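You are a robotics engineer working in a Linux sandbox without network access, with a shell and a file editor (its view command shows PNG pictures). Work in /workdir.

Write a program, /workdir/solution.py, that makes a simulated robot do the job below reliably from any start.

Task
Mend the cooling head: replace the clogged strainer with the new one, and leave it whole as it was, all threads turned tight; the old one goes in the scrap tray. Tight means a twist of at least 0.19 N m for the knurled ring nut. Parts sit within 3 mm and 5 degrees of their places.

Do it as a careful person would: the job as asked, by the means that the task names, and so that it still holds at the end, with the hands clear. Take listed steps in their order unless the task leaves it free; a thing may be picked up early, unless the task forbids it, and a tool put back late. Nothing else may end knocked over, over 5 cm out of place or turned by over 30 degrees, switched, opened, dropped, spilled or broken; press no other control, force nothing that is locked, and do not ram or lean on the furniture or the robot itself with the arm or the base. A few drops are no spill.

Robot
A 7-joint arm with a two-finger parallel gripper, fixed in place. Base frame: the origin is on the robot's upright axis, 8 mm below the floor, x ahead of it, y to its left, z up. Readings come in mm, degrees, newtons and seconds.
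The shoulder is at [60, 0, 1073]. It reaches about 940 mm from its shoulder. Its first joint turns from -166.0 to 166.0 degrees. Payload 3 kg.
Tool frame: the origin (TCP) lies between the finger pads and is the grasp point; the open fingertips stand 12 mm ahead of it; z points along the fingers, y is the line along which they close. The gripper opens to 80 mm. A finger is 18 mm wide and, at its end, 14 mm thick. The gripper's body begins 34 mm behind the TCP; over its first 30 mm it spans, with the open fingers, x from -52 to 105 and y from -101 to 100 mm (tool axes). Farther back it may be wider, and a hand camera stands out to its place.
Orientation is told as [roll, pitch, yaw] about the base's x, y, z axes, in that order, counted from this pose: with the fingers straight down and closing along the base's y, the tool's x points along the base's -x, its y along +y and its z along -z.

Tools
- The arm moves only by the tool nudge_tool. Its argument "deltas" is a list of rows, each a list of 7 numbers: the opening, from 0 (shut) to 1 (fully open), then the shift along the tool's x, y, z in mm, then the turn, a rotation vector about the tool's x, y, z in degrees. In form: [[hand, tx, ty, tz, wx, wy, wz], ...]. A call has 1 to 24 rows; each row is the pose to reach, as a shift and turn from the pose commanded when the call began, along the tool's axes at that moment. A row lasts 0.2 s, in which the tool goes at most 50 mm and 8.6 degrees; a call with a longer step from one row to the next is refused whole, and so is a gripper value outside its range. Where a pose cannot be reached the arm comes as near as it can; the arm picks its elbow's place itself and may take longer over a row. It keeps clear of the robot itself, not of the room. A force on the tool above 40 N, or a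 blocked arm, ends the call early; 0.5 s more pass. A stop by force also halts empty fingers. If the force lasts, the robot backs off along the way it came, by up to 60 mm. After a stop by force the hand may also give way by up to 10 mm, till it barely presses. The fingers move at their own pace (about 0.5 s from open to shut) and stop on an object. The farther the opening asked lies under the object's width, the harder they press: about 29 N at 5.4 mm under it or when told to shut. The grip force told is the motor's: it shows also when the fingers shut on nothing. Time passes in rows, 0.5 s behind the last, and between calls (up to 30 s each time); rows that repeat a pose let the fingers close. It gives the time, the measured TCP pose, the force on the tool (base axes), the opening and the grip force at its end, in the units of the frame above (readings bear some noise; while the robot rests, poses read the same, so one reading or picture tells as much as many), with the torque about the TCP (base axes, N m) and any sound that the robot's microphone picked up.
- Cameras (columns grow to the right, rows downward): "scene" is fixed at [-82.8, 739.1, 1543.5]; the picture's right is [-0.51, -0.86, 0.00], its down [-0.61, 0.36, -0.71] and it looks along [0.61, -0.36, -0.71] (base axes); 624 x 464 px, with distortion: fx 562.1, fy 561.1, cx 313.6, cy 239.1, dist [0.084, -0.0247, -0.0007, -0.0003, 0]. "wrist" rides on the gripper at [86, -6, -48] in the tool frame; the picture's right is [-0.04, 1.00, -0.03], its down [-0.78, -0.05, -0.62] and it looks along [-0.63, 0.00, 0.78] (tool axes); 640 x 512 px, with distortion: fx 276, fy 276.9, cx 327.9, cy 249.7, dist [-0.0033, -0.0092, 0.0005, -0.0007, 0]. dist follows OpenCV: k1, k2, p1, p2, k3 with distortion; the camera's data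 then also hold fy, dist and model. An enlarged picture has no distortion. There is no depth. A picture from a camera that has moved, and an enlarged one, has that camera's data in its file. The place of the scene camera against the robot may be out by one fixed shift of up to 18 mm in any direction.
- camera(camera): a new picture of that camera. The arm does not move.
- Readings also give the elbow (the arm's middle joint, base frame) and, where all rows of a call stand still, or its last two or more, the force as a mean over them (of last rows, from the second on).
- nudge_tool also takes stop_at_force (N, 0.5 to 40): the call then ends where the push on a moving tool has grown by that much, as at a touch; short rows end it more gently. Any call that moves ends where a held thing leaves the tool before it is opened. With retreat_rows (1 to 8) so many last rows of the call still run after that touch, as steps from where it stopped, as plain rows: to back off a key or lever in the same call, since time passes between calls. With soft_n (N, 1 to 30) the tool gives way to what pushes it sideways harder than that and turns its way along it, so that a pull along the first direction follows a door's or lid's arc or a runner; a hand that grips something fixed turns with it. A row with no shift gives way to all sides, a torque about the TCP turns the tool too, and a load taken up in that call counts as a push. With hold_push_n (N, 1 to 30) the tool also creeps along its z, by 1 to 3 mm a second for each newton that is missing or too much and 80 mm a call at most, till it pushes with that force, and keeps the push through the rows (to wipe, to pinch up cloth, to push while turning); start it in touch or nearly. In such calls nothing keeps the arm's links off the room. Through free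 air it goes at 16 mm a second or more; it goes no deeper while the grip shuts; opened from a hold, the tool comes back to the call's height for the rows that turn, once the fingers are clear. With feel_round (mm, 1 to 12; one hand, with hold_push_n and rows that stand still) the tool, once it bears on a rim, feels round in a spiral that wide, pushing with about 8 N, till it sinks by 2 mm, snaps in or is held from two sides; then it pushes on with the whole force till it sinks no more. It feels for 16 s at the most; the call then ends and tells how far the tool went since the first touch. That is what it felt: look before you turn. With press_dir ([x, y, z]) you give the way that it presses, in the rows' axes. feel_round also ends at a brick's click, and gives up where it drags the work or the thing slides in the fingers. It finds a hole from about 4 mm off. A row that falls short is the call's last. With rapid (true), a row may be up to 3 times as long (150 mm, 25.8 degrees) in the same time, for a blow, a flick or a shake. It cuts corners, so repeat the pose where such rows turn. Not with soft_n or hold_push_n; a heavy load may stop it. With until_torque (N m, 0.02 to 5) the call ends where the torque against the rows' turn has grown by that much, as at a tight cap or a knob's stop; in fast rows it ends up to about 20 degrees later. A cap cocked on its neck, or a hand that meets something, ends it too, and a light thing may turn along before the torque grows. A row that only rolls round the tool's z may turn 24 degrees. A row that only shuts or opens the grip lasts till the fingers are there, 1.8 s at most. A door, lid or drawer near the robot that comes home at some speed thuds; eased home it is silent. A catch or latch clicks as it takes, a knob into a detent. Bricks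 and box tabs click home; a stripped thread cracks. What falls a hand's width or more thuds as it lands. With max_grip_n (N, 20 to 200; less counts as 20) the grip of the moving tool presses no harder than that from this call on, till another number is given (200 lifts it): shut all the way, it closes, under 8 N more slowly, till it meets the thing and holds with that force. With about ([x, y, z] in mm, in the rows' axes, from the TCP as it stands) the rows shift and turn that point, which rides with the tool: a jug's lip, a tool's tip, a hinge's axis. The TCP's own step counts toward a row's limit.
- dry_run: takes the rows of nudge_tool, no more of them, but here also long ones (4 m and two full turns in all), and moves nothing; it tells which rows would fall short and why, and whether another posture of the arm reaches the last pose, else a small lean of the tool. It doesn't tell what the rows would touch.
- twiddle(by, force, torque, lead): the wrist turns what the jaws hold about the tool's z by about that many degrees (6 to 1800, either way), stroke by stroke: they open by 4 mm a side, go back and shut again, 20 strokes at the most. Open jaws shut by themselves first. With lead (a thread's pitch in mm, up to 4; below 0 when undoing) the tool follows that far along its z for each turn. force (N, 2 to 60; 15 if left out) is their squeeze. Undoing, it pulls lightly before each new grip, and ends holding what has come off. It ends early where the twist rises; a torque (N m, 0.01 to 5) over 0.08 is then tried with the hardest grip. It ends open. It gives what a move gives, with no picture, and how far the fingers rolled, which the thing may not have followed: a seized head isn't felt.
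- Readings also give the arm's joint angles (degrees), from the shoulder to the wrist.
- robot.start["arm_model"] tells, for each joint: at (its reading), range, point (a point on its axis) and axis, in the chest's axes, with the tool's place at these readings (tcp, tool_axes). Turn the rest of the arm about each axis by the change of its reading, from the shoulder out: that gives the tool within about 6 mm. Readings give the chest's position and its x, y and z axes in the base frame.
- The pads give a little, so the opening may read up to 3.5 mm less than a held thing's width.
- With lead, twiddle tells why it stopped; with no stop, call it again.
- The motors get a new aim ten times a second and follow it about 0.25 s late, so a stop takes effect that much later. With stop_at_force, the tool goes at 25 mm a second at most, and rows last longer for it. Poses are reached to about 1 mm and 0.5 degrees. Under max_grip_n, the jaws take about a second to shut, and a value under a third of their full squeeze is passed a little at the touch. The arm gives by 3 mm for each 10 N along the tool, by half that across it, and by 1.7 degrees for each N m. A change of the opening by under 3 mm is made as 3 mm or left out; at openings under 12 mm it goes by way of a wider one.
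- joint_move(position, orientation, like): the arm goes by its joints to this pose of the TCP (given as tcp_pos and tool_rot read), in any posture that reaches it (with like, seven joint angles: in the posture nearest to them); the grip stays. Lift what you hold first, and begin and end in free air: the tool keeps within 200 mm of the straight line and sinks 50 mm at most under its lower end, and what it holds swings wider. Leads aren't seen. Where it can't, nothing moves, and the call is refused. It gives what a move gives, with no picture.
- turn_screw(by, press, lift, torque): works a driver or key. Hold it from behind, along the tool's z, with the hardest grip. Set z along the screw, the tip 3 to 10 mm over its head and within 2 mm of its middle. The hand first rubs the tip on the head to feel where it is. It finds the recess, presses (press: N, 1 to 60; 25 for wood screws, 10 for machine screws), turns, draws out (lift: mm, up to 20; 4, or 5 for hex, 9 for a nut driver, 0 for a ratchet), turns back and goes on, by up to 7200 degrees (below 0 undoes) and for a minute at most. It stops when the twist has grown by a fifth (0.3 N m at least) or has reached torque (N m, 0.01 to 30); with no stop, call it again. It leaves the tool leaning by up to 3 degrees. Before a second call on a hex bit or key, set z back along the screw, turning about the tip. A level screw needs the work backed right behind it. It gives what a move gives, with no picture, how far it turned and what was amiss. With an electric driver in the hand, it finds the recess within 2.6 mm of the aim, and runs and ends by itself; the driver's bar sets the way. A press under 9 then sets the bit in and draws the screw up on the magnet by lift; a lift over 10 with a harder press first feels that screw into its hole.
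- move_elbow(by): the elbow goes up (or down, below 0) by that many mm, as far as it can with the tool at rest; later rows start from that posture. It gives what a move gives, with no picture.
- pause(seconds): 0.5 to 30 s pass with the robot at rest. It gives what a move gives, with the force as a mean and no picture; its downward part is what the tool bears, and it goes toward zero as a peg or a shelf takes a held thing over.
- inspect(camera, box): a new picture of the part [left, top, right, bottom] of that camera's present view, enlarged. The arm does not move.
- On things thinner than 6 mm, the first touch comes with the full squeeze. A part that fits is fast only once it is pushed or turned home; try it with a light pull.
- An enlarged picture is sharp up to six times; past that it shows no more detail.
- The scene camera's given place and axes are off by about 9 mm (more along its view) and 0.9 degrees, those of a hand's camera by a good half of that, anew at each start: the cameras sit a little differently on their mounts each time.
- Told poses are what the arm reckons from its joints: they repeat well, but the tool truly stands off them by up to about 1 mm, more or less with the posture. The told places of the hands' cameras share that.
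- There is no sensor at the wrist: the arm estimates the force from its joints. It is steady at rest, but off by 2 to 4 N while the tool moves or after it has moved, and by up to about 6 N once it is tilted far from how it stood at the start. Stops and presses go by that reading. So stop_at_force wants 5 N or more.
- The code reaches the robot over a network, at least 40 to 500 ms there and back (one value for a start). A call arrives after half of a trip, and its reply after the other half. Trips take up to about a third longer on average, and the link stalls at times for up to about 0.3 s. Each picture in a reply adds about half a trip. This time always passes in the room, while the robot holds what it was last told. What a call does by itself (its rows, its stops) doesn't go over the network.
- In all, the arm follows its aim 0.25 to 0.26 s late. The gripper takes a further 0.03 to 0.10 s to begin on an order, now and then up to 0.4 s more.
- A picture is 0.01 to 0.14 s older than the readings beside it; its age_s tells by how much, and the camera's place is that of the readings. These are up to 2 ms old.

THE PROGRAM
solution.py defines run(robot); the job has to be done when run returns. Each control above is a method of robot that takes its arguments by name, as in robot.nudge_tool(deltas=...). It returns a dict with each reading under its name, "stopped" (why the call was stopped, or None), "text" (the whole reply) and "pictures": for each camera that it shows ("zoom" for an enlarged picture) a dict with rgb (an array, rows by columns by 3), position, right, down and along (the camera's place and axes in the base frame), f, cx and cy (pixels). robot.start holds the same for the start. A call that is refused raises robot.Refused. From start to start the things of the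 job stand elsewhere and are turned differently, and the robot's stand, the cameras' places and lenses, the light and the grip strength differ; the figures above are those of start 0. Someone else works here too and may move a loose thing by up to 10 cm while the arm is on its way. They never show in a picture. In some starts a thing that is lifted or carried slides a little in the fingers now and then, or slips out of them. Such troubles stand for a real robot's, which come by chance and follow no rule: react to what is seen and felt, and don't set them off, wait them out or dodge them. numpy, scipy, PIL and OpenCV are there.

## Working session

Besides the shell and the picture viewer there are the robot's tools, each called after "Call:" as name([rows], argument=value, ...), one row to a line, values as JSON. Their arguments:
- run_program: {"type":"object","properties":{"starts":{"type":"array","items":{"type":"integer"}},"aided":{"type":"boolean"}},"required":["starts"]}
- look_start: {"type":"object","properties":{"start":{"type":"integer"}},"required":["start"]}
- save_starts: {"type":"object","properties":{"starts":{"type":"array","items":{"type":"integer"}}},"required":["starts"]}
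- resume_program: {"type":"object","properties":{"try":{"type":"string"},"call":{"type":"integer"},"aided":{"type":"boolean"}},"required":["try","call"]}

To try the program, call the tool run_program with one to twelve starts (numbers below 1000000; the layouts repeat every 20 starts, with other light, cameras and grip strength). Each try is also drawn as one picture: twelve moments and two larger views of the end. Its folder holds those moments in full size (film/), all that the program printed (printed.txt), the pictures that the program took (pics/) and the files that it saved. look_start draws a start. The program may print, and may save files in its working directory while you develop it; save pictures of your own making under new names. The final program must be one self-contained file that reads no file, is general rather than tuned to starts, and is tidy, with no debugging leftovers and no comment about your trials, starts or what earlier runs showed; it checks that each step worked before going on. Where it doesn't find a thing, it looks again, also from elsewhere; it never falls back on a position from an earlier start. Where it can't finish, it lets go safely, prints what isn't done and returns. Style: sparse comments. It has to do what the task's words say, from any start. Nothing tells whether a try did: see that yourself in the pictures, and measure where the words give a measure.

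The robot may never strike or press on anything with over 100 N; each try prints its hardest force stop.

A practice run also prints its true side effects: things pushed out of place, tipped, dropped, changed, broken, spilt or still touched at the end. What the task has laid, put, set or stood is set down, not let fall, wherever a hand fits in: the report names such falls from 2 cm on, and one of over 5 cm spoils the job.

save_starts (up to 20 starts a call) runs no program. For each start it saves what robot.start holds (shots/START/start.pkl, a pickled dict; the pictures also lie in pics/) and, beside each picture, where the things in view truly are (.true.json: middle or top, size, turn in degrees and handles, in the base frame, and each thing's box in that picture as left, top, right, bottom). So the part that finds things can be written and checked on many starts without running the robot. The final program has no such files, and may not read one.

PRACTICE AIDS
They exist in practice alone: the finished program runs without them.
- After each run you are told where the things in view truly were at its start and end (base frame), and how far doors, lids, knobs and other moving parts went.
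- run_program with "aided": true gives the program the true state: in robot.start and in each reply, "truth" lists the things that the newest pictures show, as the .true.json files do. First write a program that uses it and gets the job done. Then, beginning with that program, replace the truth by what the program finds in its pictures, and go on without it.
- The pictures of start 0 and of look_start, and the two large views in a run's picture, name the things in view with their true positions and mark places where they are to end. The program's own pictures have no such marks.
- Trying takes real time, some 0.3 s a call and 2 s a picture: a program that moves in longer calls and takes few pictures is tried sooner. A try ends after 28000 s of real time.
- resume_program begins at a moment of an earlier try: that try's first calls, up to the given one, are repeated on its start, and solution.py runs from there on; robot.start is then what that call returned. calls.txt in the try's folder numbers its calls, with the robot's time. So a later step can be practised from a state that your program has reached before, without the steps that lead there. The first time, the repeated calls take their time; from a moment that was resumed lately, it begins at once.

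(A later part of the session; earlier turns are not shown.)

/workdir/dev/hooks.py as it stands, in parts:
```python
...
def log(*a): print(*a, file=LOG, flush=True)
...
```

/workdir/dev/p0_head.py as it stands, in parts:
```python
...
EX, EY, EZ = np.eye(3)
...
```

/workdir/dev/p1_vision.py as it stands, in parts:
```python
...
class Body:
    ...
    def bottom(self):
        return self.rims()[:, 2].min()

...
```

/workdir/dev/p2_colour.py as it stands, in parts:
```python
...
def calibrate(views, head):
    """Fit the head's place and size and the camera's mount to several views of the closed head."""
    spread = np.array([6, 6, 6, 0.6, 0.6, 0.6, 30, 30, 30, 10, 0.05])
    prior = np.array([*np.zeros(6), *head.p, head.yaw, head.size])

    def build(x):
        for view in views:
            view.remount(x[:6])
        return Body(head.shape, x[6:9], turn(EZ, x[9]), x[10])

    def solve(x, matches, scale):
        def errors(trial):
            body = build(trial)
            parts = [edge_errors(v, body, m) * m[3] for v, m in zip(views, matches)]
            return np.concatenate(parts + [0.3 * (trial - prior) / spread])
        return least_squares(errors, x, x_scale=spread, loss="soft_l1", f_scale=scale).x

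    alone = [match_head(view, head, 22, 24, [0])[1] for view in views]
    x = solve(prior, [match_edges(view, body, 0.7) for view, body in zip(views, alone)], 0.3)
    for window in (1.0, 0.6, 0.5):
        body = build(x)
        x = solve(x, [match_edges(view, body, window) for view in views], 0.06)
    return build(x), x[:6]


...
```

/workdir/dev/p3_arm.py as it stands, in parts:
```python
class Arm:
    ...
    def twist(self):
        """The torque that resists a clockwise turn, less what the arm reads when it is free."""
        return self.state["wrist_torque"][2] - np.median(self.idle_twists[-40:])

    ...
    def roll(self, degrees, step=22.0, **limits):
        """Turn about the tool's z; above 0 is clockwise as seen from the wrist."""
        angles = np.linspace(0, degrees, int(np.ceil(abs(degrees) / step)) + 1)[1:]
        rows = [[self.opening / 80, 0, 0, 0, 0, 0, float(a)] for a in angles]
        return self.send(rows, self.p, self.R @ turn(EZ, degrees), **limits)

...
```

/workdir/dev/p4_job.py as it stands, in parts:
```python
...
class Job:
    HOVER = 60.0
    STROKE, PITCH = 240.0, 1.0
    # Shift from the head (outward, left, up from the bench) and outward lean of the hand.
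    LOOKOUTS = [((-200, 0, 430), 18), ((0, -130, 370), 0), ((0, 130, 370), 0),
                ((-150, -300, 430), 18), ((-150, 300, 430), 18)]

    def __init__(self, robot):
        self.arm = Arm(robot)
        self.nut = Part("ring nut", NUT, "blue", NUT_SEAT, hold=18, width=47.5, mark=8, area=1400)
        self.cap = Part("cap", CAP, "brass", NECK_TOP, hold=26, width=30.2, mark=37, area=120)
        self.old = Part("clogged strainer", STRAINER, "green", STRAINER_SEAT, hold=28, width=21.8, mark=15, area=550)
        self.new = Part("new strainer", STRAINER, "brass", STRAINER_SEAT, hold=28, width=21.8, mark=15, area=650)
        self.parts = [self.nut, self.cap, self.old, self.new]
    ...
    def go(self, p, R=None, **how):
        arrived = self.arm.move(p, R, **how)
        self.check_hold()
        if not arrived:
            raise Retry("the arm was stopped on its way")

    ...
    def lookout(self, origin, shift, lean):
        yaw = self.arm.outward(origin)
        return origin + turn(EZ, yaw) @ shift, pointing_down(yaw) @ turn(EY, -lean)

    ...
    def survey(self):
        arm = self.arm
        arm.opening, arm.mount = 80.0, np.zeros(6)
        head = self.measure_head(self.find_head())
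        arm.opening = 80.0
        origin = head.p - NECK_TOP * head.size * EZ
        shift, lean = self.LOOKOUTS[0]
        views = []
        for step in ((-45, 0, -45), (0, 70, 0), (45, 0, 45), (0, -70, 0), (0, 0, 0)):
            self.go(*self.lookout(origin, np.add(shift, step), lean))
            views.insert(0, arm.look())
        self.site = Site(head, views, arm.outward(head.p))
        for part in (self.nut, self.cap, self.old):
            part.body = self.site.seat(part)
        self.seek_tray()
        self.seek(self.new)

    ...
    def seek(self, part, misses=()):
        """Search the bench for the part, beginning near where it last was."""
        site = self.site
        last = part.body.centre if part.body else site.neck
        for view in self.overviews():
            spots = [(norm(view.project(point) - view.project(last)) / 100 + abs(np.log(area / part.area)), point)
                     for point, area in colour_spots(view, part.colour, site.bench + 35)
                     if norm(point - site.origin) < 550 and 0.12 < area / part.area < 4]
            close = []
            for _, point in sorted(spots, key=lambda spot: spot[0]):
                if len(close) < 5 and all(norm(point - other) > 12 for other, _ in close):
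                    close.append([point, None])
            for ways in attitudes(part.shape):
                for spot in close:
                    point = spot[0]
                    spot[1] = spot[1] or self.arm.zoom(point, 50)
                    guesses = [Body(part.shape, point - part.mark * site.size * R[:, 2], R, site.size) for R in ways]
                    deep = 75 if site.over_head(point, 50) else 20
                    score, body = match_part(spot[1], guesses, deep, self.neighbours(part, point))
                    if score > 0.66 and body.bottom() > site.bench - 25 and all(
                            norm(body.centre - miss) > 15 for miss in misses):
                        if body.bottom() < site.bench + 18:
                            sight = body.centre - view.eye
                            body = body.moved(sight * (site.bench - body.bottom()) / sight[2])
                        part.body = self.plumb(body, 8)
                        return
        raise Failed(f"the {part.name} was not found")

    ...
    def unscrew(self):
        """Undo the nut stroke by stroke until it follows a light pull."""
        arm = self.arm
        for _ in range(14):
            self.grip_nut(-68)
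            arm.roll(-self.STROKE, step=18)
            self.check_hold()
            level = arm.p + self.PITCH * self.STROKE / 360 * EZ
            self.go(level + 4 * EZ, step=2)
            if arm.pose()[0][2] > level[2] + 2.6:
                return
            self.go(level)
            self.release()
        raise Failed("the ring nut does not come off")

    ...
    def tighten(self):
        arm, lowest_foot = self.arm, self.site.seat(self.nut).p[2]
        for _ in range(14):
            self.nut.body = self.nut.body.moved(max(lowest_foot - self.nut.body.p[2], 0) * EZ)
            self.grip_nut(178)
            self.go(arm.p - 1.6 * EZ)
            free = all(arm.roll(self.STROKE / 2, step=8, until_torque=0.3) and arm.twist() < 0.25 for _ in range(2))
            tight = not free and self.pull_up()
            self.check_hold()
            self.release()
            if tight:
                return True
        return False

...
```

View /workdir/runs/012_start15/film.png

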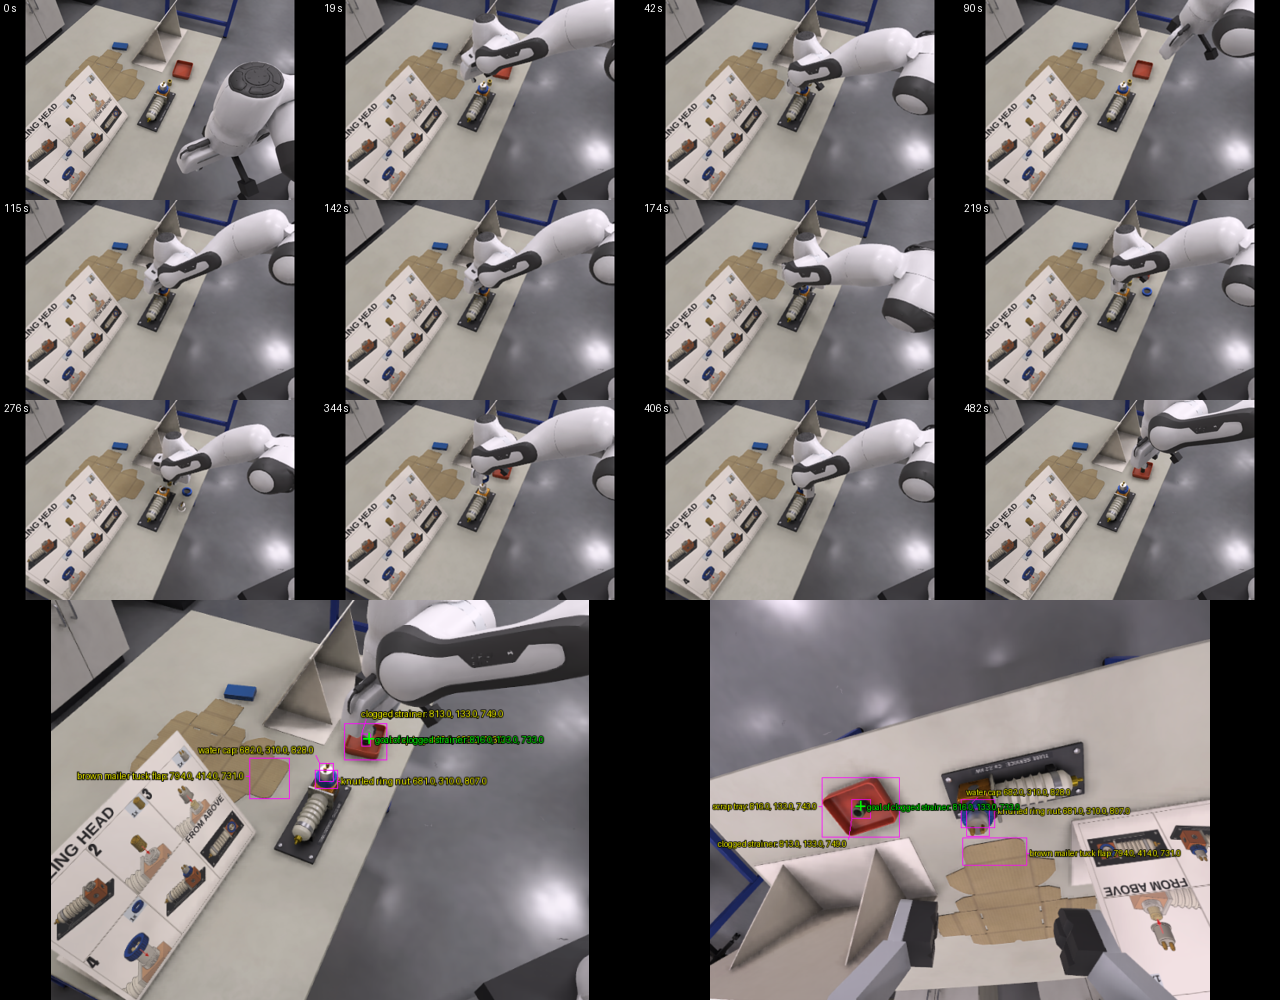

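```bash
cd /workdir; python3 - <<'E'
p='/workdir/dev/p2_colour.py'; s=open(p).read()
s=s.replace('''    """Fit the head's place and size and the camera's mount to several views of the closed head."""
''','''    """Fit the head's place and size and the camera's mount, all but its height, to views of the closed head."""
    up = EZ @ views[0].told_axes
''')
s=s.replace("[0.3 * (trial - prior) / spread])","[0.3 * (trial - prior) / spread, [300 * trial[:3] @ up]])")
open(p,'w').write(s)
p='/workdir/dev/p4_job.py'; s=open(p).read()
s=s.replace('''    LOOKOUTS = [((-200, 0, 430), 18), ((0, -130, 370), 0), ((0, 130, 370), 0),
                ((-150, -300, 430), 18), ((-150, 300, 430), 18)]''','''    LOOKOUTS = [((-70, 0, 340), 0), ((0, -130, 370), 0), ((0, 130, 370), 0),
                ((-100, 0, 400), 25), ((-150, -300, 430), 18), ((-150, 300, 430), 18)]''')
s=s.replace('''        shift, lean = self.LOOKOUTS[0]
        views = []
        for step in ((-45, 0, -45), (0, 70, 0), (45, 0, 45), (0, -70, 0), (0, 0, 0)):
            self.go(*self.lookout(origin, np.add(shift, step), lean))''','''        views = []
        for shift in ((-245, 0, 385), (-200, 70, 430), (-155, 0, 475), (-200, -70, 430), (-200, 0, 430)):
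            self.go(*self.lookout(origin, shift, 18))''')
s=s.replace("if score > 0.66 and body.bottom()","if score > 0.62 and body.bottom()")
s=s.replace('''        for _ in range(14):
            self.arm.roll(3)
            twists.append(self.arm.twist())
            if len(twists) > 1 and np.mean(twists[-2:]) > 0.45:
                return True
            if len(twists) > 5 and np.mean(twists[-3:]) < 0.08:
                return False
        return np.mean(twists[-7:]) > 0.32''','''        for _ in range(20):
            self.arm.roll(1.8)
            twists.append(self.arm.twist())
            if twists[-1] > 0.6 or sum(twists[-2:]) > 2 * 0.45:
                return True
            if len(twists) > 6 and np.mean(twists[-4:]) < 0.08:
                return False
        return np.mean(twists[-8:]) > 0.32''')
s=s.replace("step=8, until_torque=0.3","step=5, until_torque=0.25")
open(p,'w').write(s)
E
dev/build hooks.py
```

```text
(no output)
```

Call:
run_program(starts=[1,2,4,5,7,8,10,11,13,14,16,18], aided=true)

```text
start 1: the program ran to its end; ended at 299 s after 186 calls; force stops 0; side effects: none; picture: runs/013_start1/film.png
truly, at the start (base frame, mm): new strainer middle [596.0, 221.0, 733.0], turned 13.0 degrees; water cap middle [597.0, 340.0, 814.0], turned -46.0 degrees; knurled ring nut middle [597.0, 340.0, 794.0], turned -46.0 degrees; scrap tray top [785.0, 145.0, 721.0], turned -60.0 degrees
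truly, at the end (base frame, mm): new strainer middle [597.0, 341.0, 795.0], turned -2.0 degrees; water cap middle [481.0, 302.0, 739.0], turned -57.0 degrees; knurled ring nut middle [697.0, 250.0, 725.0], turned 89.0 degrees; clogged strainer middle [784.0, 147.0, 736.0], turned -53.0 degrees; scrap tray top [785.0, 145.0, 721.0], turned -60.0 degrees; brown mailer tuck flap middle [702.0, 474.0, 718.0], turned to -0.0 degrees (shut 90.0, open 0.0)
truly, parts that move: brown mailer tuck flap turns from 90 (shut) to 0 (open) degrees: -0 at the start, -0 to -0 on the way, -0 at the end; brown mailer lid turns from 90 (shut) to 0 (open) degrees: -0 at the start, -0 to -0 on the way, -0 at the end; brown mailer left lid wing turns from 90 (shut) to 0 (open) degrees: 0 at the start, 0 to 0 on the way, 0 at the end; brown mailer right lid wing turns from 90 (shut) to 0 (open) degrees: 0 at the start, 0 to 0 on the way, 0 at the end; brown mailer back wall turns from 90 (shut) to 0 (open) degrees: -0 at the start, -0 to -0 on the way, -0 at the end; brown mailer left back ear turns from 90 (shut) to 0 (open) degrees: 0 at the start, 0 to 0 on the way, 0 at the end; brown mailer right back ear turns from 90 (shut) to 0 (open) degrees: 0 at the start, 0 to 0 on the way, 0 at the end; brown mailer left outer wall turns from 90 (shut) to 0 (open) degrees: -0 at the start, -0 to -0 on the way, -0 at the end
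Trying again: the cap slipped out of the fingers.
Stopped: the cap was not found. Not done: refit the cap and tighten the ring nut.

start 2: the program ran to its end; ended at 580 s after 310 calls; force stops 0; side effects: none; picture: runs/013_start2/film.png
truly, at the start (base frame, mm): new strainer middle [659.0, 473.0, 740.0], turned -103.0 degrees; water cap middle [514.0, 510.0, 820.0], turned -32.0 degrees; knurled ring nut middle [514.0, 510.0, 800.0], turned -32.0 degrees; scrap tray top [717.0, 380.0, 728.0], turned -40.0 degrees
truly, at the end (base frame, mm): water cap middle [514.0, 510.0, 820.0], turned -31.0 degrees; knurled ring nut middle [514.0, 510.0, 800.0], turned -56.0 degrees; clogged strainer middle [717.0, 380.0, 744.0], turned -32.0 degrees; scrap tray top [718.0, 381.0, 728.0], turned -40.0 degrees; brown mailer tuck flap middle [582.0, 641.0, 726.0], turned to -0.0 degrees (shut 90.0, open 0.0); scrap tray middle [718.0, 381.0, 738.0], turned -40.0 degrees
truly, parts that move: brown mailer tuck flap turns from 90 (shut) to 0 (open) degrees: -0 at the start, -0 to -0 on the way, -0 at the end; brown mailer lid turns from 90 (shut) to 0 (open) degrees: -0 at the start, -0 to -0 on the way, -0 at the end; brown mailer left lid wing turns from 90 (shut) to 0 (open) degrees: 0 at the start, 0 to 0 on the way, 0 at the end; brown mailer right lid wing turns from 90 (shut) to 0 (open) degrees: 0 at the start, 0 to 0 on the way, 0 at the end; brown mailer back wall turns from 90 (shut) to 0 (open) degrees: -0 at the start, -0 to -0 on the way, -0 at the end; brown mailer left back ear turns from 90 (shut) to 0 (open) degrees: 0 at the start, 0 to 0 on the way, 0 at the end; brown mailer right back ear turns from 90 (shut) to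 0 (open) degrees: 0 at the start, 0 to 0 on the way, 0 at the end; brown mailer right outer wall turns from 90 (shut) to 0 (open) degrees: -0 at the start, -0 to -0 on the way, -0 at the end
Done: the new strainer is in, the head is closed and tight, the old strainer is in the tray.

start 4: the program ran to its end; ended at 509 s after 301 calls; force stops 0; side effects: none; picture: runs/013_start4/film.png
truly, at the start (base frame, mm): new strainer middle [602.0, 389.0, 738.0], turned 78.0 degrees; water cap middle [481.0, 425.0, 820.0], turned -41.0 degrees; knurled ring nut middle [481.0, 425.0, 800.0], turned -41.0 degrees; scrap tray top [659.0, 232.0, 727.0], turned -58.0 degrees
truly, at the end (base frame, mm): water cap middle [481.0, 425.0, 820.0], turned -42.0 degrees; knurled ring nut middle [481.0, 425.0, 800.0], turned -138.0 degrees; clogged strainer middle [658.0, 231.0, 742.0], turned -46.0 degrees; scrap tray top [660.0, 232.0, 727.0], turned -58.0 degrees; brown mailer tuck flap middle [598.0, 513.0, 724.0], turned to -0.0 degrees (shut 90.0, open 0.0); scrap tray middle [660.0, 232.0, 736.0], turned -58.0 degrees
truly, parts that move: brown mailer tuck flap turns from 90 (shut) to 0 (open) degrees: -0 at the start, -0 to -0 on the way, -0 at the end; brown mailer lid turns from 90 (shut) to 0 (open) degrees: -0 at the start, -0 to -0 on the way, -0 at the end; brown mailer right lid wing turns from 90 (shut) to 0 (open) degrees: 0 at the start, 0 to 0 on the way, 0 at the end; brown mailer left lid wing turns from 90 (shut) to 0 (open) degrees: 0 at the start, 0 to 0 on the way, 0 at the end; brown mailer back wall turns from 90 (shut) to 0 (open) degrees: -0 at the start, -0 to -0 on the way, -0 at the end; brown mailer right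 back ear turns from 90 (shut) to 0 (open) degrees: 0 at the start, 0 to 0 on the way, 0 at the end; brown mailer left back ear turns from 90 (shut) to 0 (open) degrees: 0 at the start, 0 to 0 on the way, 0 at the end; brown mailer right outer wall turns from 90 (shut) to 0 (open) degrees: -0 at the start, -0 to -0 on the way, -0 at the end
Done: the new strainer is in, the head is closed and tight, the old strainer is in the tray.

start 5: the program ran to its end; ended at 482 s after 352 calls; force stops 0; side effects: none; picture: runs/013_start5/film.png
truly, at the start (base frame, mm): new strainer middle [244.0, 766.0, 745.0], turned 152.0 degrees; water cap middle [165.0, 699.0, 826.0], turned 0.0 degrees; knurled ring nut middle [165.0, 699.0, 806.0], turned 0.0 degrees; scrap tray top [320.0, 646.0, 733.0], turned 154.0 degrees
truly, at the end (base frame, mm): water cap middle [165.0, 700.0, 826.0], turned 0.0 degrees; knurled ring nut middle [165.0, 699.0, 806.0], turned 5.0 degrees; clogged strainer middle [321.0, 645.0, 749.0], turned 0.0 degrees; scrap tray top [320.0, 647.0, 733.0], turned 154.0 degrees; scrap tray middle [320.0, 647.0, 743.0], turned 154.0 degrees; brown mailer tuck flap middle [220.0, 834.0, 731.0], turned to -0.0 degrees (shut 90.0, open 0.0); brown mailer right lid wing middle [106.0, 880.0, 731.0], turned to 0.0 degrees (shut 90.0, open 0.0)
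truly, parts that move: brown mailer tuck flap turns from 90 (shut) to 0 (open) degrees: -0 at the start, -0 to -0 on the way, -0 at the end; brown mailer right lid wing turns from 90 (shut) to 0 (open) degrees: 0 at the start, 0 to 0 on the way, 0 at the end; brown mailer lid turns from 90 (shut) to 0 (open) degrees: -0 at the start, -0 to -0 on the way, -0 at the end; brown mailer left lid wing turns from 90 (shut) to 0 (open) degrees: 0 at the start, 0 to 0 on the way, 0 at the end; brown mailer right back ear turns from 90 (shut) to 0 (open) degrees: 0 at the start, 0 to 0 on the way, 0 at the end; brown mailer back wall turns from 90 (shut) to 0 (open) degrees: -0 at the start, -0 to -0 on the way, -0 at the end; brown mailer left back ear turns from 90 (shut) to 0 (open) degrees: 0 at the start, 0 to 0 on the way, 0 at the end; brown mailer right outer wall turns from 90 (shut) to 0 (open) degrees: -0 at the start, -0 to -0 on the way, -0 at the end
Done: the new strainer is in, the head is closed and tight, the old strainer is in the tray.

start 7: the program ran to its end; ended at 439 s after 286 calls; force stops 0; side effects: none; picture: runs/013_start7/film.png
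truly, at the start (base frame, mm): new strainer middle [562.0, 205.0, 733.0], turned 19.0 degrees; water cap middle [637.0, 247.0, 814.0], turned -52.0 degrees; knurled ring nut middle [637.0, 247.0, 794.0], turned -52.0 degrees; scrap tray top [777.0, 32.0, 721.0], turned -35.0 degrees
truly, at the end (base frame, mm): water cap middle [637.0, 247.0, 814.0], turned -53.0 degrees; knurled ring nut middle [637.0, 247.0, 794.0], turned -26.0 degrees; clogged strainer middle [777.0, 33.0, 736.0], turned -38.0 degrees; scrap tray top [778.0, 32.0, 721.0], turned -35.0 degrees; scrap tray middle [778.0, 32.0, 730.0], turned -35.0 degrees
truly, parts that move: brown mailer tuck flap turns from 90 (shut) to 0 (open) degrees: -0 at the start, -0 to -0 on the way, -0 at the end; brown mailer lid turns from 90 (shut) to 0 (open) degrees: -0 at the start, -0 to -0 on the way, -0 at the end; brown mailer right lid wing turns from 90 (shut) to 0 (open) degrees: 0 at the start, 0 to 0 on the way, 0 at the end; brown mailer left lid wing turns from 90 (shut) to 0 (open) degrees: 0 at the start, 0 to 0 on the way, 0 at the end; brown mailer back wall turns from 90 (shut) to 0 (open) degrees: -0 at the start, -0 to -0 on the way, -0 at the end; brown mailer right back ear turns from 90 (shut) to 0 (open) degrees: 0 at the start, 0 to 0 on the way, 0 at the end; brown mailer left back ear turns from 90 (shut) to 0 (open) degrees: 0 at the start, 0 to 0 on the way, 0 at the end; brown mailer right outer wall turns from 90 (shut) to 0 (open) degrees: -0 at the start, -0 to -0 on the way, -0 at the end
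Done: the new strainer is in, the head is closed and tight, the old strainer is in the tray.

start 8: the program ran to its end; ended at 497 s after 319 calls; force stops 0; side effects: none; picture: runs/013_start8/film.png
truly, at the start (base frame, mm): new strainer middle [753.0, 318.0, 735.0], turned -12.0 degrees; water cap middle [619.0, 394.0, 813.0], turned -42.0 degrees; knurled ring nut middle [619.0, 394.0, 793.0], turned -42.0 degrees; scrap tray top [800.0, 221.0, 724.0], turned -34.0 degrees
truly, at the end (base frame, mm): water cap middle [620.0, 394.0, 813.0], turned -42.0 degrees; knurled ring nut middle [619.0, 394.0, 793.0], turned 15.0 degrees; clogged strainer middle [800.0, 223.0, 739.0], turned -30.0 degrees; scrap tray top [800.0, 221.0, 724.0], turned -34.0 degrees; brown mailer tuck flap middle [689.0, 502.0, 722.0], turned to -0.0 degrees (shut 90.0, open 0.0); scrap tray middle [800.0, 221.0, 734.0], turned -34.0 degrees
truly, parts that move: brown mailer tuck flap turns from 90 (shut) to 0 (open) degrees: -0 at the start, -0 to -0 on the way, -0 at the end; brown mailer lid turns from 90 (shut) to 0 (open) degrees: -0 at the start, -0 to -0 on the way, -0 at the end; brown mailer left lid wing turns from 90 (shut) to 0 (open) degrees: 0 at the start, 0 to 0 on the way, 0 at the end; brown mailer right lid wing turns from 90 (shut) to 0 (open) degrees: 0 at the start, 0 to 0 on the way, 0 at the end; brown mailer back wall turns from 90 (shut) to 0 (open) degrees: -0 at the start, -0 to -0 on the way, -0 at the end; brown mailer left back ear turns from 90 (shut) to 0 (open) degrees: 0 at the start, 0 to 0 on the way, 0 at the end; brown mailer right back ear turns from 90 (shut) to 0 (open) degrees: 0 at the start, 0 to 0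 on the way, 0 at the end; brown mailer left outer wall turns from 90 (shut) to 0 (open) degrees: -0 at the start, -0 to -0 on the way, -0 at the end
Trying again: the ring nut slipped out of the fingers.
Done: the new strainer is in, the head is closed and tight, the old strainer is in the tray.

start 10: the program ran to its end; ended at 425 s after 249 calls; force stops 0; side effects: none; picture: runs/013_start10/film.png
truly, at the start (base frame, mm): new strainer middle [647.0, 205.0, 741.0], turned -113.0 degrees; water cap middle [667.0, 328.0, 825.0], turned -54.0 degrees; knurled ring nut middle [667.0, 328.0, 804.0], turned -54.0 degrees; scrap tray top [703.0, 134.0, 729.0], turned 113.0 degrees; scrap tray middle [703.0, 134.0, 739.0], turned 113.0 degrees
truly, at the end (base frame, mm): water cap middle [668.0, 328.0, 825.0], turned -54.0 degrees; knurled ring nut middle [667.0, 328.0, 804.0], turned 164.0 degrees; clogged strainer middle [705.0, 133.0, 745.0], turned -54.0 degrees; scrap tray top [704.0, 134.0, 729.0], turned 113.0 degrees; scrap tray middle [704.0, 134.0, 739.0], turned 113.0 degrees
truly, parts that move: brown mailer tuck flap turns from 90 (shut) to 0 (open) degrees: -0 at the start, -0 to -0 on the way, -0 at the end; brown mailer right lid wing turns from 90 (shut) to 0 (open) degrees: 0 at the start, 0 to 0 on the way, 0 at the end; brown mailer lid turns from 90 (shut) to 0 (open) degrees: -0 at the start, -0 to -0 on the way, -0 at the end; brown mailer left lid wing turns from 90 (shut) to 0 (open) degrees: 0 at the start, 0 to 0 on the way, 0 at the end; brown mailer back wall turns from 90 (shut) to 0 (open) degrees: -0 at the start, -0 to -0 on the way, -0 at the end; brown mailer right back ear turns from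 90 (shut) to 0 (open) degrees: 0 at the start, 0 to 0 on the way, 0 at the end; brown mailer left back ear turns from 90 (shut) to 0 (open) degrees: 0 at the start, 0 to 0 on the way, 0 at the end; brown mailer left outer wall turns from 90 (shut) to 0 (open) degrees: -0 at the start, -0 to -0 on the way, -0 at the end
Done: the new strainer is in, the head is closed and tight, the old strainer is in the tray.

start 11: the program ran to its end; ended at 438 s after 274 calls; force stops 0; side effects: none; picture: runs/013_start11/film.png
truly, at the start (base frame, mm): new strainer middle [618.0, 374.0, 739.0], turned -8.0 degrees; water cap middle [537.0, 437.0, 818.0], turned -42.0 degrees; knurled ring nut middle [537.0, 437.0, 798.0], turned -42.0 degrees; scrap tray top [641.0, 265.0, 727.0], turned -65.0 degrees
truly, at the end (base frame, mm): water cap middle [537.0, 436.0, 818.0], turned -42.0 degrees; knurled ring nut middle [537.0, 437.0, 798.0], turned -138.0 degrees; clogged strainer middle [643.0, 263.0, 743.0], turned -41.0 degrees; scrap tray top [642.0, 265.0, 727.0], turned -65.0 degrees; scrap tray middle [642.0, 265.0, 737.0], turned -65.0 degrees; brown mailer tuck flap middle [596.0, 551.0, 725.0], turned to -0.0 degrees (shut 90.0, open 0.0)
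truly, parts that move: brown mailer tuck flap turns from 90 (shut) to 0 (open) degrees: -0 at the start, -0 to -0 on the way, -0 at the end; brown mailer left lid wing turns from 90 (shut) to 0 (open) degrees: 0 at the start, 0 to 0 on the way, 0 at the end; brown mailer lid turns from 90 (shut) to 0 (open) degrees: -0 at the start, -0 to -0 on the way, -0 at the end; brown mailer right lid wing turns from 90 (shut) to 0 (open) degrees: 0 at the start, 0 to 0 on the way, 0 at the end; brown mailer back wall turns from 90 (shut) to 0 (open) degrees: -0 at the start, -0 to -0 on the way, -0 at the end; brown mailer left back ear turns from 90 (shut) to 0 (open) degrees: 0 at the start, 0 to 0 on the way, 0 at the end; brown mailer right back ear turns from 90 (shut) to 0 (open) degrees: 0 at the start, 0 to 0 on the way, 0 at the end; brown mailer left outer wall turns from 90 (shut) to 0 (open) degrees: -0 at the start, -0 to -0 on the way, -0 at the end
Done: the new strainer is in, the head is closed and tight, the old strainer is in the tray.

start 13: the program ran to its end; ended at 435 s after 286 calls; force stops 0; side effects: none; picture: runs/013_start13/film.png
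truly, at the start (base frame, mm): new strainer middle [397.0, -484.0, 728.0], turned 126.0 degrees; water cap middle [441.0, -431.0, 811.0], turned -127.0 degrees; knurled ring nut middle [441.0, -431.0, 791.0], turned -127.0 degrees; scrap tray top [298.0, -620.0, 716.0], turned -129.0 degrees; scrap tray middle [298.0, -620.0, 725.0], turned -129.0 degrees
truly, at the end (base frame, mm): water cap middle [442.0, -431.0, 811.0], turned -127.0 degrees; knurled ring nut middle [441.0, -431.0, 791.0], turned -116.0 degrees; clogged strainer middle [305.0, -625.0, 732.0], turned -127.0 degrees; scrap tray top [298.0, -621.0, 716.0], turned -129.0 degrees; scrap tray middle [298.0, -621.0, 725.0], turned -129.0 degrees; brown mailer tuck flap middle [557.0, -575.0, 713.0], turned to -0.0 degrees (shut 90.0, open 0.0)
truly, parts that move: brown mailer tuck flap turns from 90 (shut) to 0 (open) degrees: -0 at the start, -0 to -0 on the way, -0 at the end; brown mailer right lid wing turns from 90 (shut) to 0 (open) degrees: 0 at the start, 0 to 0 on the way, 0 at the end; brown mailer lid turns from 90 (shut) to 0 (open) degrees: -0 at the start, -0 to -0 on the way, -0 at the end; brown mailer left lid wing turns from 90 (shut) to 0 (open) degrees: 0 at the start, 0 to 0 on the way, 0 at the end; brown mailer right back ear turns from 90 (shut) to 0 (open) degrees: 0 at the start, 0 to 0 on the way, 0 at the end; brown mailer back wall turns from 90 (shut) to 0 (open) degrees: -0 at the start, -0 to -0 on the way, -0 at the end; brown mailer left back ear turns from 90 (shut) to 0 (open) degrees: 0 at the start, 0 to 0 on the way, 0 at the end; brown mailer right outer wall turns from 90 (shut) to 0 (open) degrees: -0 at the start, -0 to -0 on the way, -0 at the end
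Done: the new strainer is in, the head is closed and tight, the old strainer is in the tray.

start 14: the program ran to its end; ended at 462 s after 325 calls; force stops 0; side effects: none; picture: runs/013_start14/film.png
truly, at the start (base frame, mm): new strainer middle [606.0, 191.0, 728.0], turned -111.0 degrees; water cap middle [568.0, 357.0, 811.0], turned -42.0 degrees; knurled ring nut middle [568.0, 357.0, 790.0], turned -42.0 degrees; scrap tray top [699.0, 160.0, 715.0], turned -117.0 degrees; scrap tray middle [699.0, 160.0, 725.0], turned -117.0 degrees; brown mailer tuck flap middle [669.0, 440.0, 713.0], turned to -0.0 degrees (shut 90.0, open 0.0)
truly, at the end (base frame, mm): water cap middle [568.0, 357.0, 811.0], turned -41.0 degrees; knurled ring nut middle [568.0, 357.0, 790.0], turned 3.0 degrees; clogged strainer middle [698.0, 160.0, 731.0], turned -42.0 degrees; scrap tray top [700.0, 160.0, 715.0], turned -117.0 degrees; brown mailer tuck flap middle [669.0, 440.0, 713.0], turned to -0.0 degrees (shut 90.0, open 0.0); scrap tray middle [700.0, 160.0, 725.0], turned -117.0 degrees
truly, parts that move: brown mailer tuck flap turns from 90 (shut) to 0 (open) degrees: -0 at the start, -0 to -0 on the way, -0 at the end; brown mailer lid turns from 90 (shut) to 0 (open) degrees: -0 at the start, -0 to -0 on the way, -0 at the end; brown mailer right lid wing turns from 90 (shut) to 0 (open) degrees: 0 at the start, 0 to 0 on the way, 0 at the end; brown mailer left lid wing turns from 90 (shut) to 0 (open) degrees: 0 at the start, 0 to 0 on the way, 0 at the end; brown mailer back wall turns from 90 (shut) to 0 (open) degrees: -0 at the start, -0 to -0 on the way, -0 at the end; brown mailer right back ear turns from 90 (shut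) to 0 (open) degrees: 0 at the start, 0 to 0 on the way, 0 at the end; brown mailer left back ear turns from 90 (shut) to 0 (open) degrees: 0 at the start, 0 to 0 on the way, 0 at the end; brown mailer right outer wall turns from 90 (shut) to 0 (open) degrees: -0 at the start, -0 to -0 on the way, -0 at the end
Done: the new strainer is in, the head is closed and tight, the old strainer is in the tray.

start 16: the program ran to its end; ended at 509 s after 331 calls; force stops 0; side effects: none; picture: runs/013_start16/film.png
truly, at the start (base frame, mm): new strainer middle [624.0, 160.0, 742.0], turned 35.0 degrees; water cap middle [597.0, 344.0, 819.0], turned -48.0 degrees; knurled ring nut middle [597.0, 344.0, 800.0], turned -48.0 degrees; scrap tray top [782.0, 123.0, 731.0], turned -47.0 degrees
truly, at the end (base frame, mm): water cap middle [597.0, 343.0, 819.0], turned -49.0 degrees; knurled ring nut middle [597.0, 344.0, 800.0], turned 0.0 degrees; clogged strainer middle [783.0, 126.0, 745.0], turned -49.0 degrees; scrap tray top [783.0, 124.0, 731.0], turned -47.0 degrees; brown mailer tuck flap middle [748.0, 440.0, 728.0], turned to -0.0 degrees (shut 90.0, open 0.0)
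truly, parts that move: brown mailer tuck flap turns from 90 (shut) to 0 (open) degrees: -0 at the start, -0 to -0 on the way, -0 at the end; brown mailer right lid wing turns from 90 (shut) to 0 (open) degrees: 0 at the start, 0 to 0 on the way, 0 at the end; brown mailer lid turns from 90 (shut) to 0 (open) degrees: -0 at the start, -0 to -0 on the way, -0 at the end; brown mailer left lid wing turns from 90 (shut) to 0 (open) degrees: 0 at the start, 0 to 0 on the way, 0 at the end; brown mailer back wall turns from 90 (shut) to 0 (open) degrees: -0 at the start, -0 to -0 on the way, -0 at the end; brown mailer right back ear turns from 90 (shut) to 0 (open) degrees: 0 at the start, 0 to 0 on the way, 0 at the end; brown mailer left back ear turns from 90 (shut) to 0 (open) degrees: 0 at the start, 0 to 0 on the way, 0 at the end; brown mailer right outer wall turns from 90 (shut) to 0 (open) degrees: -0 at the start, -0 to -0 on the way, -0 at the end
Trying again: the fingers missed the new strainer.
Done: the new strainer is in, the head is closed and tight, the old strainer is in the tray.

start 18: the program ran to its end; ended at 621 s after 413 calls; force stops 0; side effects: none; picture: runs/013_start18/film.png
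truly, at the start (base frame, mm): new strainer middle [498.0, 432.0, 728.0], turned -155.0 degrees; water cap middle [575.0, 458.0, 808.0], turned -47.0 degrees; knurled ring nut middle [575.0, 458.0, 788.0], turned -47.0 degrees; scrap tray top [664.0, 273.0, 717.0], turned -90.0 degrees
truly, at the end (base frame, mm): water cap middle [575.0, 458.0, 808.0], turned -46.0 degrees; knurled ring nut middle [575.0, 458.0, 788.0], turned -5.0 degrees; clogged strainer middle [667.0, 274.0, 732.0], turned -47.0 degrees; scrap tray top [665.0, 274.0, 717.0], turned -90.0 degrees; scrap tray middle [665.0, 274.0, 726.0], turned -90.0 degrees; brown mailer tuck flap middle [706.0, 557.0, 714.0], turned to -0.0 degrees (shut 90.0, open 0.0)
truly, parts that move: brown mailer tuck flap turns from 90 (shut) to 0 (open) degrees: -0 at the start, -0 to -0 on the way, -0 at the end; brown mailer lid turns from 90 (shut) to 0 (open) degrees: -0 at the start, -0 to -0 on the way, -0 at the end; brown mailer right lid wing turns from 90 (shut) to 0 (open) degrees: 0 at the start, 0 to 0 on the way, 0 at the end; brown mailer left lid wing turns from 90 (shut) to 0 (open) degrees: 0 at the start, 0 to 0 on the way, 0 at the end; brown mailer back wall turns from 90 (shut) to 0 (open) degrees: -0 at the start, -0 to -0 on the way, -0 at the end; brown mailer right back ear turns from 90 (shut) to 0 (open) degrees: 0 at the start, 0 to 0 on the way, 0 at the end; brown mailer left back ear turns from 90 (shut) to 0 (open) degrees: 0 at the start, 0 to 0 on the way, 0 at the end; brown mailer right outer wall turns from 90 (shut) to 0 (open) degrees: -0 at the start, -0 to -0 on the way, -0 at the end
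Trying again: the new strainer slipped out of the fingers.
Trying again: the ring nut slipped out of the fingers.
Trying again: the ring nut slipped out of the fingers.
Trying again: the ring nut slipped out of the fingers.
Done: the new strainer is in, the head is closed and tight, the old strainer is in the tray.
```

```bash
cd /workdir; cat > dev/lg <<'E'
#!/bin/bash
# lg RUN [grep args]
r=$1; shift; f=/workdir/runs/$r/log.txt
if [ $# = 0 ]; then cat $f; else grep -E "$@" $f; fi | sed -E "s/np\.float64//g; s/'//g; s/\.0([],)])/\1/g; s/, / /g; s/ +/ /g; s/bring\///; s/ Tz [-0-9.]+//; s/ q7 [-0-9.]+//; s/ s [01]\.[0-9]+>/>/" | cut -c1-${W:-230}
E
W=200 dev/lg 013_start1 -B4 -A9 '^!! Try'; echo; W=120 dev/lg 013_start1 'match_part' | tail -n 22 | cut -c14-80 | paste - -; echo; W=200 dev/lg 013_start8 -B3 -A7 '^!! Try'
```

```text
> choose [596.4 340.19 828.59] [ 0. 0. 44.7] (0.0s)
 #165 mount/travel t 238.7 p [476.4 320.5 855.6] rot [0 -0.1 44.1] F [-0.7 -0.3 -1.3] gap 31.2 26.5 
 #166 mount/travel t 239.9 p [545.1 332 855.6] rot [0.2 0.4 44.7] F [-0.7 0 0.8] gap 0.0 21.5 [heard: thud stopped in row 3: the held thing left the tool; the commanded pose is now the measured one]
 #167 mount/travel/check_hold/jaws t 241.4 p [544.9 331.8 855.6] rot [0.2 0.2 44.7] F [-0.8 0 0.4] gap 0.0 21.5 
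!! Trying again: the cap slipped out of the fingers.
 #168 bring t 242.3 p [544.9 331.8 855.6] rot [0.2 0.2 44.7] F [-0.7 -0.2 0.5] gap 0.0 21.0 
 #169 dry every row is in reach
> choose [541.71 328.7 740. ] [ -0.4 39.7 -136. ] (2.9s)
 #170 locate/travel t 246.5 p [596.2 340 855.2] rot [0.2 0.3 44.7] F [0.3 0.9 -0.1] gap 0.0 21.3 
 #171 locate/travel t 251.6 p [596 340.3 856] rot [-22.3 18.7 172.8] F [0.4 -0.9 0.9] gap 0.0 21.0 
 #172 locate/travel t 253.8 p [596.1 340 856] rot [-0.3 39.7 -135.7] F [-0.3 -0.5 0.2] gap 0.0 21.0 
 #173 locate/travel t 254.9 p [542.5 329 855.7] rot [-0.4 39.9 -135.9] F [-1.3 0.1 0.6] gap 0.0 20.7 
 #174 locate/travel t 256.2 p [541 329.1 800] rot [-0.4 39.7 -135.9] F [-1 0.3 0.5] gap 0.0 21.2 
 #175 locate/jaws t 257.9 p [541.1 328.8 800.1] rot [-0.4 39.7 -135.9] F [-0.9 0.4 0.1] gap 48.0 0.1 

0.83 <[594.35 222.06 734.35] bot 718.7 tilt 0.2 yaw 2.0> (0.3s)	0.76 <[596.5 340.2 793.41] bot 785.9 tilt 0.3 yaw 133.4> (1.3s)
0.81 <[696.1 249.68 724.75] bot 717.2 tilt 0.4 yaw -87.1> (0.3s)	0.31 <[563.13 327.04 748.2 ] bot 725.4 tilt 1.1 yaw 135.8> (1.3s)
0.37 <[567.08 330.48 743.29] bot 718.7 tilt 7.1 yaw 12.0> (2.0s)	0.44 <[557.83 330.37 716.72] bot 699.2 tilt 93.0 yaw 39.5> (9.4s)
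0.41 <[566.91 330.82 729.43] bot 712.8 tilt 116.9 yaw -93.8> (33.0s	

 #88 park/travel t 146.3 p [618.4 393.9 879.9] rot [0.2 0.3 78] F [0.2 -0.8 -0.4] gap 45.9 43.0 
 #89 park/travel t 148.0 p [648.7 273.1 879.9] rot [0.1 0.2 77.4] F [-0.7 0.2 0.4] gap 0.0 33.2 [heard: thud stopped in row 5: the held thing left the tool; the commanded pose is now the measured one]
 #90 park/travel/check_hold/jaws t 149.5 p [648.6 273.2 879.9] rot [0.1 0.3 77.4] F [-0.1 0.6 -0.4] gap 0.0 32.9 
!! Trying again: the ring nut slipped out of the fingers.
 #91 bring t 150.4 p [648.6 273.3 879.9] rot [0.1 0.3 77.4] F [-0.1 0.7 -0.3] gap 0.0 33.5 
 #92 dry every row is in reach
> choose [648.6 273.27 737.09] [ 0. -0. 77.6] (0.0s)
 #93 locate/travel t 152.6 p [648.6 273.4 796.7] rot [0.2 0 77.4] F [-0.1 -0.7 -0.2] gap 0.0 33.4 
 #94 locate/jaws t 154.6 p [648.7 273.3 796.8] rot [0.2 -0.1 77.4] F [1.4 -0.5 1.2] gap 63.9 0.1 
 #95 pic 25 locate/look_at/zoom [(new s [753 318 735] -12 0) (water [619 394 813] -42 0) (knurl [647 288 728] -57 0)]
> match_level 0.85 <[646.94 287.66 726.68] bot 719.6 tilt 0.0 yaw 126.7> (0.2s)
```

```bash
cd /workdir; W=170 dev/lg 013_start18 -B3 -A6 '^!! Try' | grep -v -E "dry|choose|jaws"; echo; W=170 dev/lg 013_start16 -B9 -A5 '^!! Try' | grep -v -E "dry|choose"
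```

```text
 #161 park/travel t 239.3 p [496.9 430.9 832.4] rot [0.2 -9.9 42.5] F [0.6 0 0.1] gap 21.2 36.1 
 #162 park/travel t 240.6 p [573.6 436.6 844.2] rot [0.2 -9.9 42.5] F [-0.8 0.5 -1] gap 0.0 28.2 [stopped in row 4: the held thing left the tool; the commanded pose is no
!! Trying again: the new strainer slipped out of the fingers.
 #164 bring t 242.7 p [573.7 436.4 844.2] rot [0.1 -10 42.5] F [-0.4 0.2 -1.1] gap 0.0 28.1 
 #166 locate/travel t 247.5 p [574.3 437.3 851.4] rot [0 -0.4 87.7] F [-0.3 1.1 -0.5] gap 0.0 27.5 
--
 #263 pick t 384.4 p [545.6 337 757.9] rot [0.1 0 42.7] F [-0.2 -0.2 0] gap 0.0 25.5 [stopped in row 5: the held thing left the tool; the commanded pose is now the measur
!! Trying again: the ring nut slipped out of the fingers.
 #265 bring t 391.1 p [545.6 336.9 876.9] rot [0.2 0 42.7] F [-0.6 1.3 -0.5] gap 0.0 26.0 
 #267 locate/travel t 392.7 p [545.5 337.8 790.9] rot [0.2 0.1 42.6] F [-1 0.6 0.2] gap 0.0 25.4 
 #269 pic 59 locate/look_at/zoom [(new s [576 458 789] -20 0) (water [576 459 808] -47 0) (knurl [542 339 720] 148 0) (clogg [667 274 732] -47 0)]
--
 #276 mount/travel t 403.2 p [542.3 338.9 843.1] rot [0.2 -0.2 42.8] F [-0.1 -0.5 -0.7] gap 0.0 25.6 [stopped in row 4: the held thing left the tool; the commanded pose i
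!! Trying again: the ring nut slipped out of the fingers.
 #278 bring t 406.5 p [542.2 339 877.1] rot [0.2 -0.2 42.8] F [0.4 0.9 0] gap 0.0 25.9 
 #280 locate/travel t 408.1 p [542.4 339.2 791.7] rot [0.6 0.1 42.8] F [-0.5 1 0.9] gap 0.0 25.9 
 #282 pic 61 locate/look_at/zoom [(new s [576 458 789] -20 0) (water [576 459 808] -47 0) (knurl [543 338 720] 147 0) (clogg [667 274 732] -47 0)]
--
 #286 pick t 417.1 p [543 338.5 756.8] rot [0.6 0 42.7] F [1 1.5 -0.1] gap 0.0 25.1 [stopped in row 5: the held thing left the tool; the commanded pose is now the measure
!! Trying again: the ring nut slipped out of the fingers.
 #288 bring t 423.8 p [542.9 338.5 877] rot [0.6 0 42.6] F [-0.4 1.1 0.3] gap 0.0 25.8 
 #290 locate/travel t 425.5 p [542.9 338.6 791] rot [-0.1 0.6 42.7] F [0.2 0.2 -1.1] gap 0.0 25.4 
 #292 pic 62 locate/look_at/zoom [(new s [576 458 789] -20 0) (water [576 459 808] -47 0) (knurl [546 336 720] 147 0) (clogg [667 274 732] -47 0)]

 #140 locate/travel t 211.1 p [625 159.9 814.6] rot [0.1 0 42.2] F [1.4 0.5 1] gap 39.2 0.1 
 #141 pic 32 locate/look_at/zoom [(new s [624 160 742] 35 0) (water [507 294 748] -49 0) (knurl [697 243 734] -92 0) (clogg [783 126 745] -49 0)]
> match_level 0.93 <[623.57 159.97 741.24] bot 726.4 tilt 0.0 yaw -8.2> (0.2s)
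> seated False (0.0s)
 #142 pick t 212.4 p [623.6 159.9 806.4] rot [0.1 0 42.2] F [0.4 -0.1 0.9] gap 39.2 0.0 
 #143 pick t 215.1 p [623.9 160.2 754.2] rot [0.1 0.1 42.2] F [2.5 0.1 -0.1] gap 39.2 0.1 
 #144 pick/grip/jaws t 216.8 p [623.8 160.2 754.4] rot [0.1 0.1 42.2] F [2.5 0.1 -0.1] gap 0.0 24.7 
 #145 pick/grip/jaws t 218.2 p [623.9 160.1 754.4] rot [0.1 0.1 42.2] F [2.5 0.1 0] gap 0.0 23.8 
 #146 pick/grip/jaws t 219.9 p [623.9 160.2 754.4] rot [0.1 0.1 42.2] F [2.5 0.1 0] gap 38.9 0.1 
!! Trying again: the fingers missed the new strainer.
 #147 bring t 224.2 p [623 160.5 843.3] rot [0.2 0.1 42.2] F [2.8 0.4 0.8] gap 38.9 0.0 
 #149 locate/travel t 225.4 p [623.2 159.5 814.1] rot [0.1 0.1 42.2] F [1.9 -0.8 0.2] gap 38.9 0.1 
 #150 pic 33 locate/look_at/zoom [(new s [654 119 742] 35 0) (water [507 294 748] -49 0) (knurl [697 243 734] -92 0) (clogg [783 126 745] -49 0)]
```

```bash
cd /workdir; W=250 dev/lg 013_start1 -A30 '#175' | grep -v "^>" | head -n 16; ls runs/013_start1/*.pkl | tail -n 4;  W=170 dev/lg 013_start18 -A22 '#164' | grep -E "^>|pic"
```

```text
 #175 locate/jaws t 257.9 p [541.1 328.8 800.1] rot [-0.4 39.7 -135.9] F [-0.9 0.4 0.1] gap 48.0 0.1 
 #176 pic 37 locate/look_at/zoom [(new s [597 341 795] -2 0) (water [481 302 739] -57 0) (knurl [697 250 725] 89 0) (clogg [784 147 736] -53 0)]
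 #177 dry would fall short: row 4 (row 4: joint 2 7 at its end (1 is at the shoulder); short by 23.0 mm and 112.0 degrees; another posture of the arm reaches the last pose)
 #178 dry would fall short: row 4 (row 4: joint 2 7 at its end (1 is at the shoulder); short by 33.0 mm and 126.0 degrees; another posture of the arm reaches the last pose)
 #179 dry would fall short: row 4 (row 4: joint 2 7 at its end (1 is at the shoulder); short by 26.0 mm and 104.0 degrees; another posture of the arm reaches the last pose)
 #180 dry would fall short: row 4 (row 4: joint 7 at its end (1 is at the shoulder); short by 27.0 mm and 106.0 degrees; another posture of the arm reaches the last pose)
 #181 dry would fall short: row 4 (row 4: joint 2 7 at its end (1 is at the shoulder); short by 54.0 mm and 139.0 degrees; another posture of the arm reaches the last pose)
 #182 dry would fall short: row 4 (row 4: the arm would meet the robots body; short by 93.0 mm and 255.0 degrees; another posture of the arm reaches the last pose)
!! Stopped: the cap was not found. Not done: refit the cap and tighten the ring nut.
 #183 stand_clear t 290.4 p [542.2 328.1 854.9] rot [-0.4 39.7 -135.9] F [-0.8 0.3 -0.7] gap 48.0 0.1 
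 #184 stand_clear t 291.5 p [596.8 339.8 855.7] rot [-0.4 39.6 -135.9] F [-1.6 0.7 -0.3] gap 48.0 0.1 
 #185 stand_clear t 296.6 p [524.4 294.8 990.8] rot [-7.7 -8.5 88.3] F [0.7 0.5 0.6] gap 48.0 0.1 
 #186 stand_clear t 299.1 p [495.2 276 1046.3] rot [0 -0.1 32.2] F [0.7 -0.3 -0.5] gap 48.0 0.0 
cpu 70.592833455
runs/013_start1/pic_35_inspect.pkl
runs/013_start1/pic_36_inspect.pkl
runs/013_start1/pic_37_inspect.pkl
runs/013_start1/site.pkl
> choose None (2.3s)
> choose [575.12 437.67 791.67] [-0. -0.3 87.6] (0.2s)
 #168 pic 37 locate/look_at/zoom [(new s [422 490 724] 122 90) (water [366 548 735] -47 0) (knurl [545 338 720] 147 0) (clogg [667 274 732] -47 0)]
> match_level 0.26 <[576.97 454.85 728.34] bot 712.9 tilt 0.3 yaw -0.8> (0.1s)
> match_part 0.35 <[574.59 448.61 737.61] bot 721.3 tilt 5.4 yaw -1.0> (1.0s)
> match_part 0.30 <[579.13 441.92 743.45] bot 727.8 tilt 1.5 yaw -0.0> (1.0s)
> match_part 0.50 <[560.09 422.73 728.45] bot 715.9 tilt 95.6 yaw 37.4> (2.0s)
> match_part 0.42 <[559.19 426.83 720.99] bot 707.0 tilt 77.4 yaw 45.2> (5.9s)
 #173 pic 38 locate/seek/overviews/look [(new s [422 490 724] 122 90) (water [366 548 735] -47 0) (knurl [545 338 720] 147 0) (clogg [667 274 732] -47 0)]
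 #174 pic 39 locate/seek/zoom [(new s [422 490 724] 122 90) (water [366 548 735] -47 0) (knurl [545 338 720] 147 0) (clogg [667 274 732] -47 0)]
> match_part 0.33 <[508. 398.97 948.85] bot 931.5 tilt 14.0 yaw 7.5> (1.0s)
 #175 pic 40 locate/seek/zoom [(new s [422 490 724] 122 90) (water [366 548 735] -47 0) (knurl [545 338 720] 147 0) (clogg [667 274 732] -47 0)]
> match_part 0.38 <[561.5 444.67 807.31] bot 791.2 tilt 4.6 yaw 2.9> (1.0s)
 #176 pic 41 locate/seek/zoom [(new s [422 490 724] 122 90) (water [366 548 735] -47 0) (knurl [545 338 720] 147 0) (clogg [667 274 732] -47 0)]
> match_part 0.48 <[417.02 493.28 701.4 ] bot 685.2 tilt 5.3 yaw -0.2> (1.1s)
```

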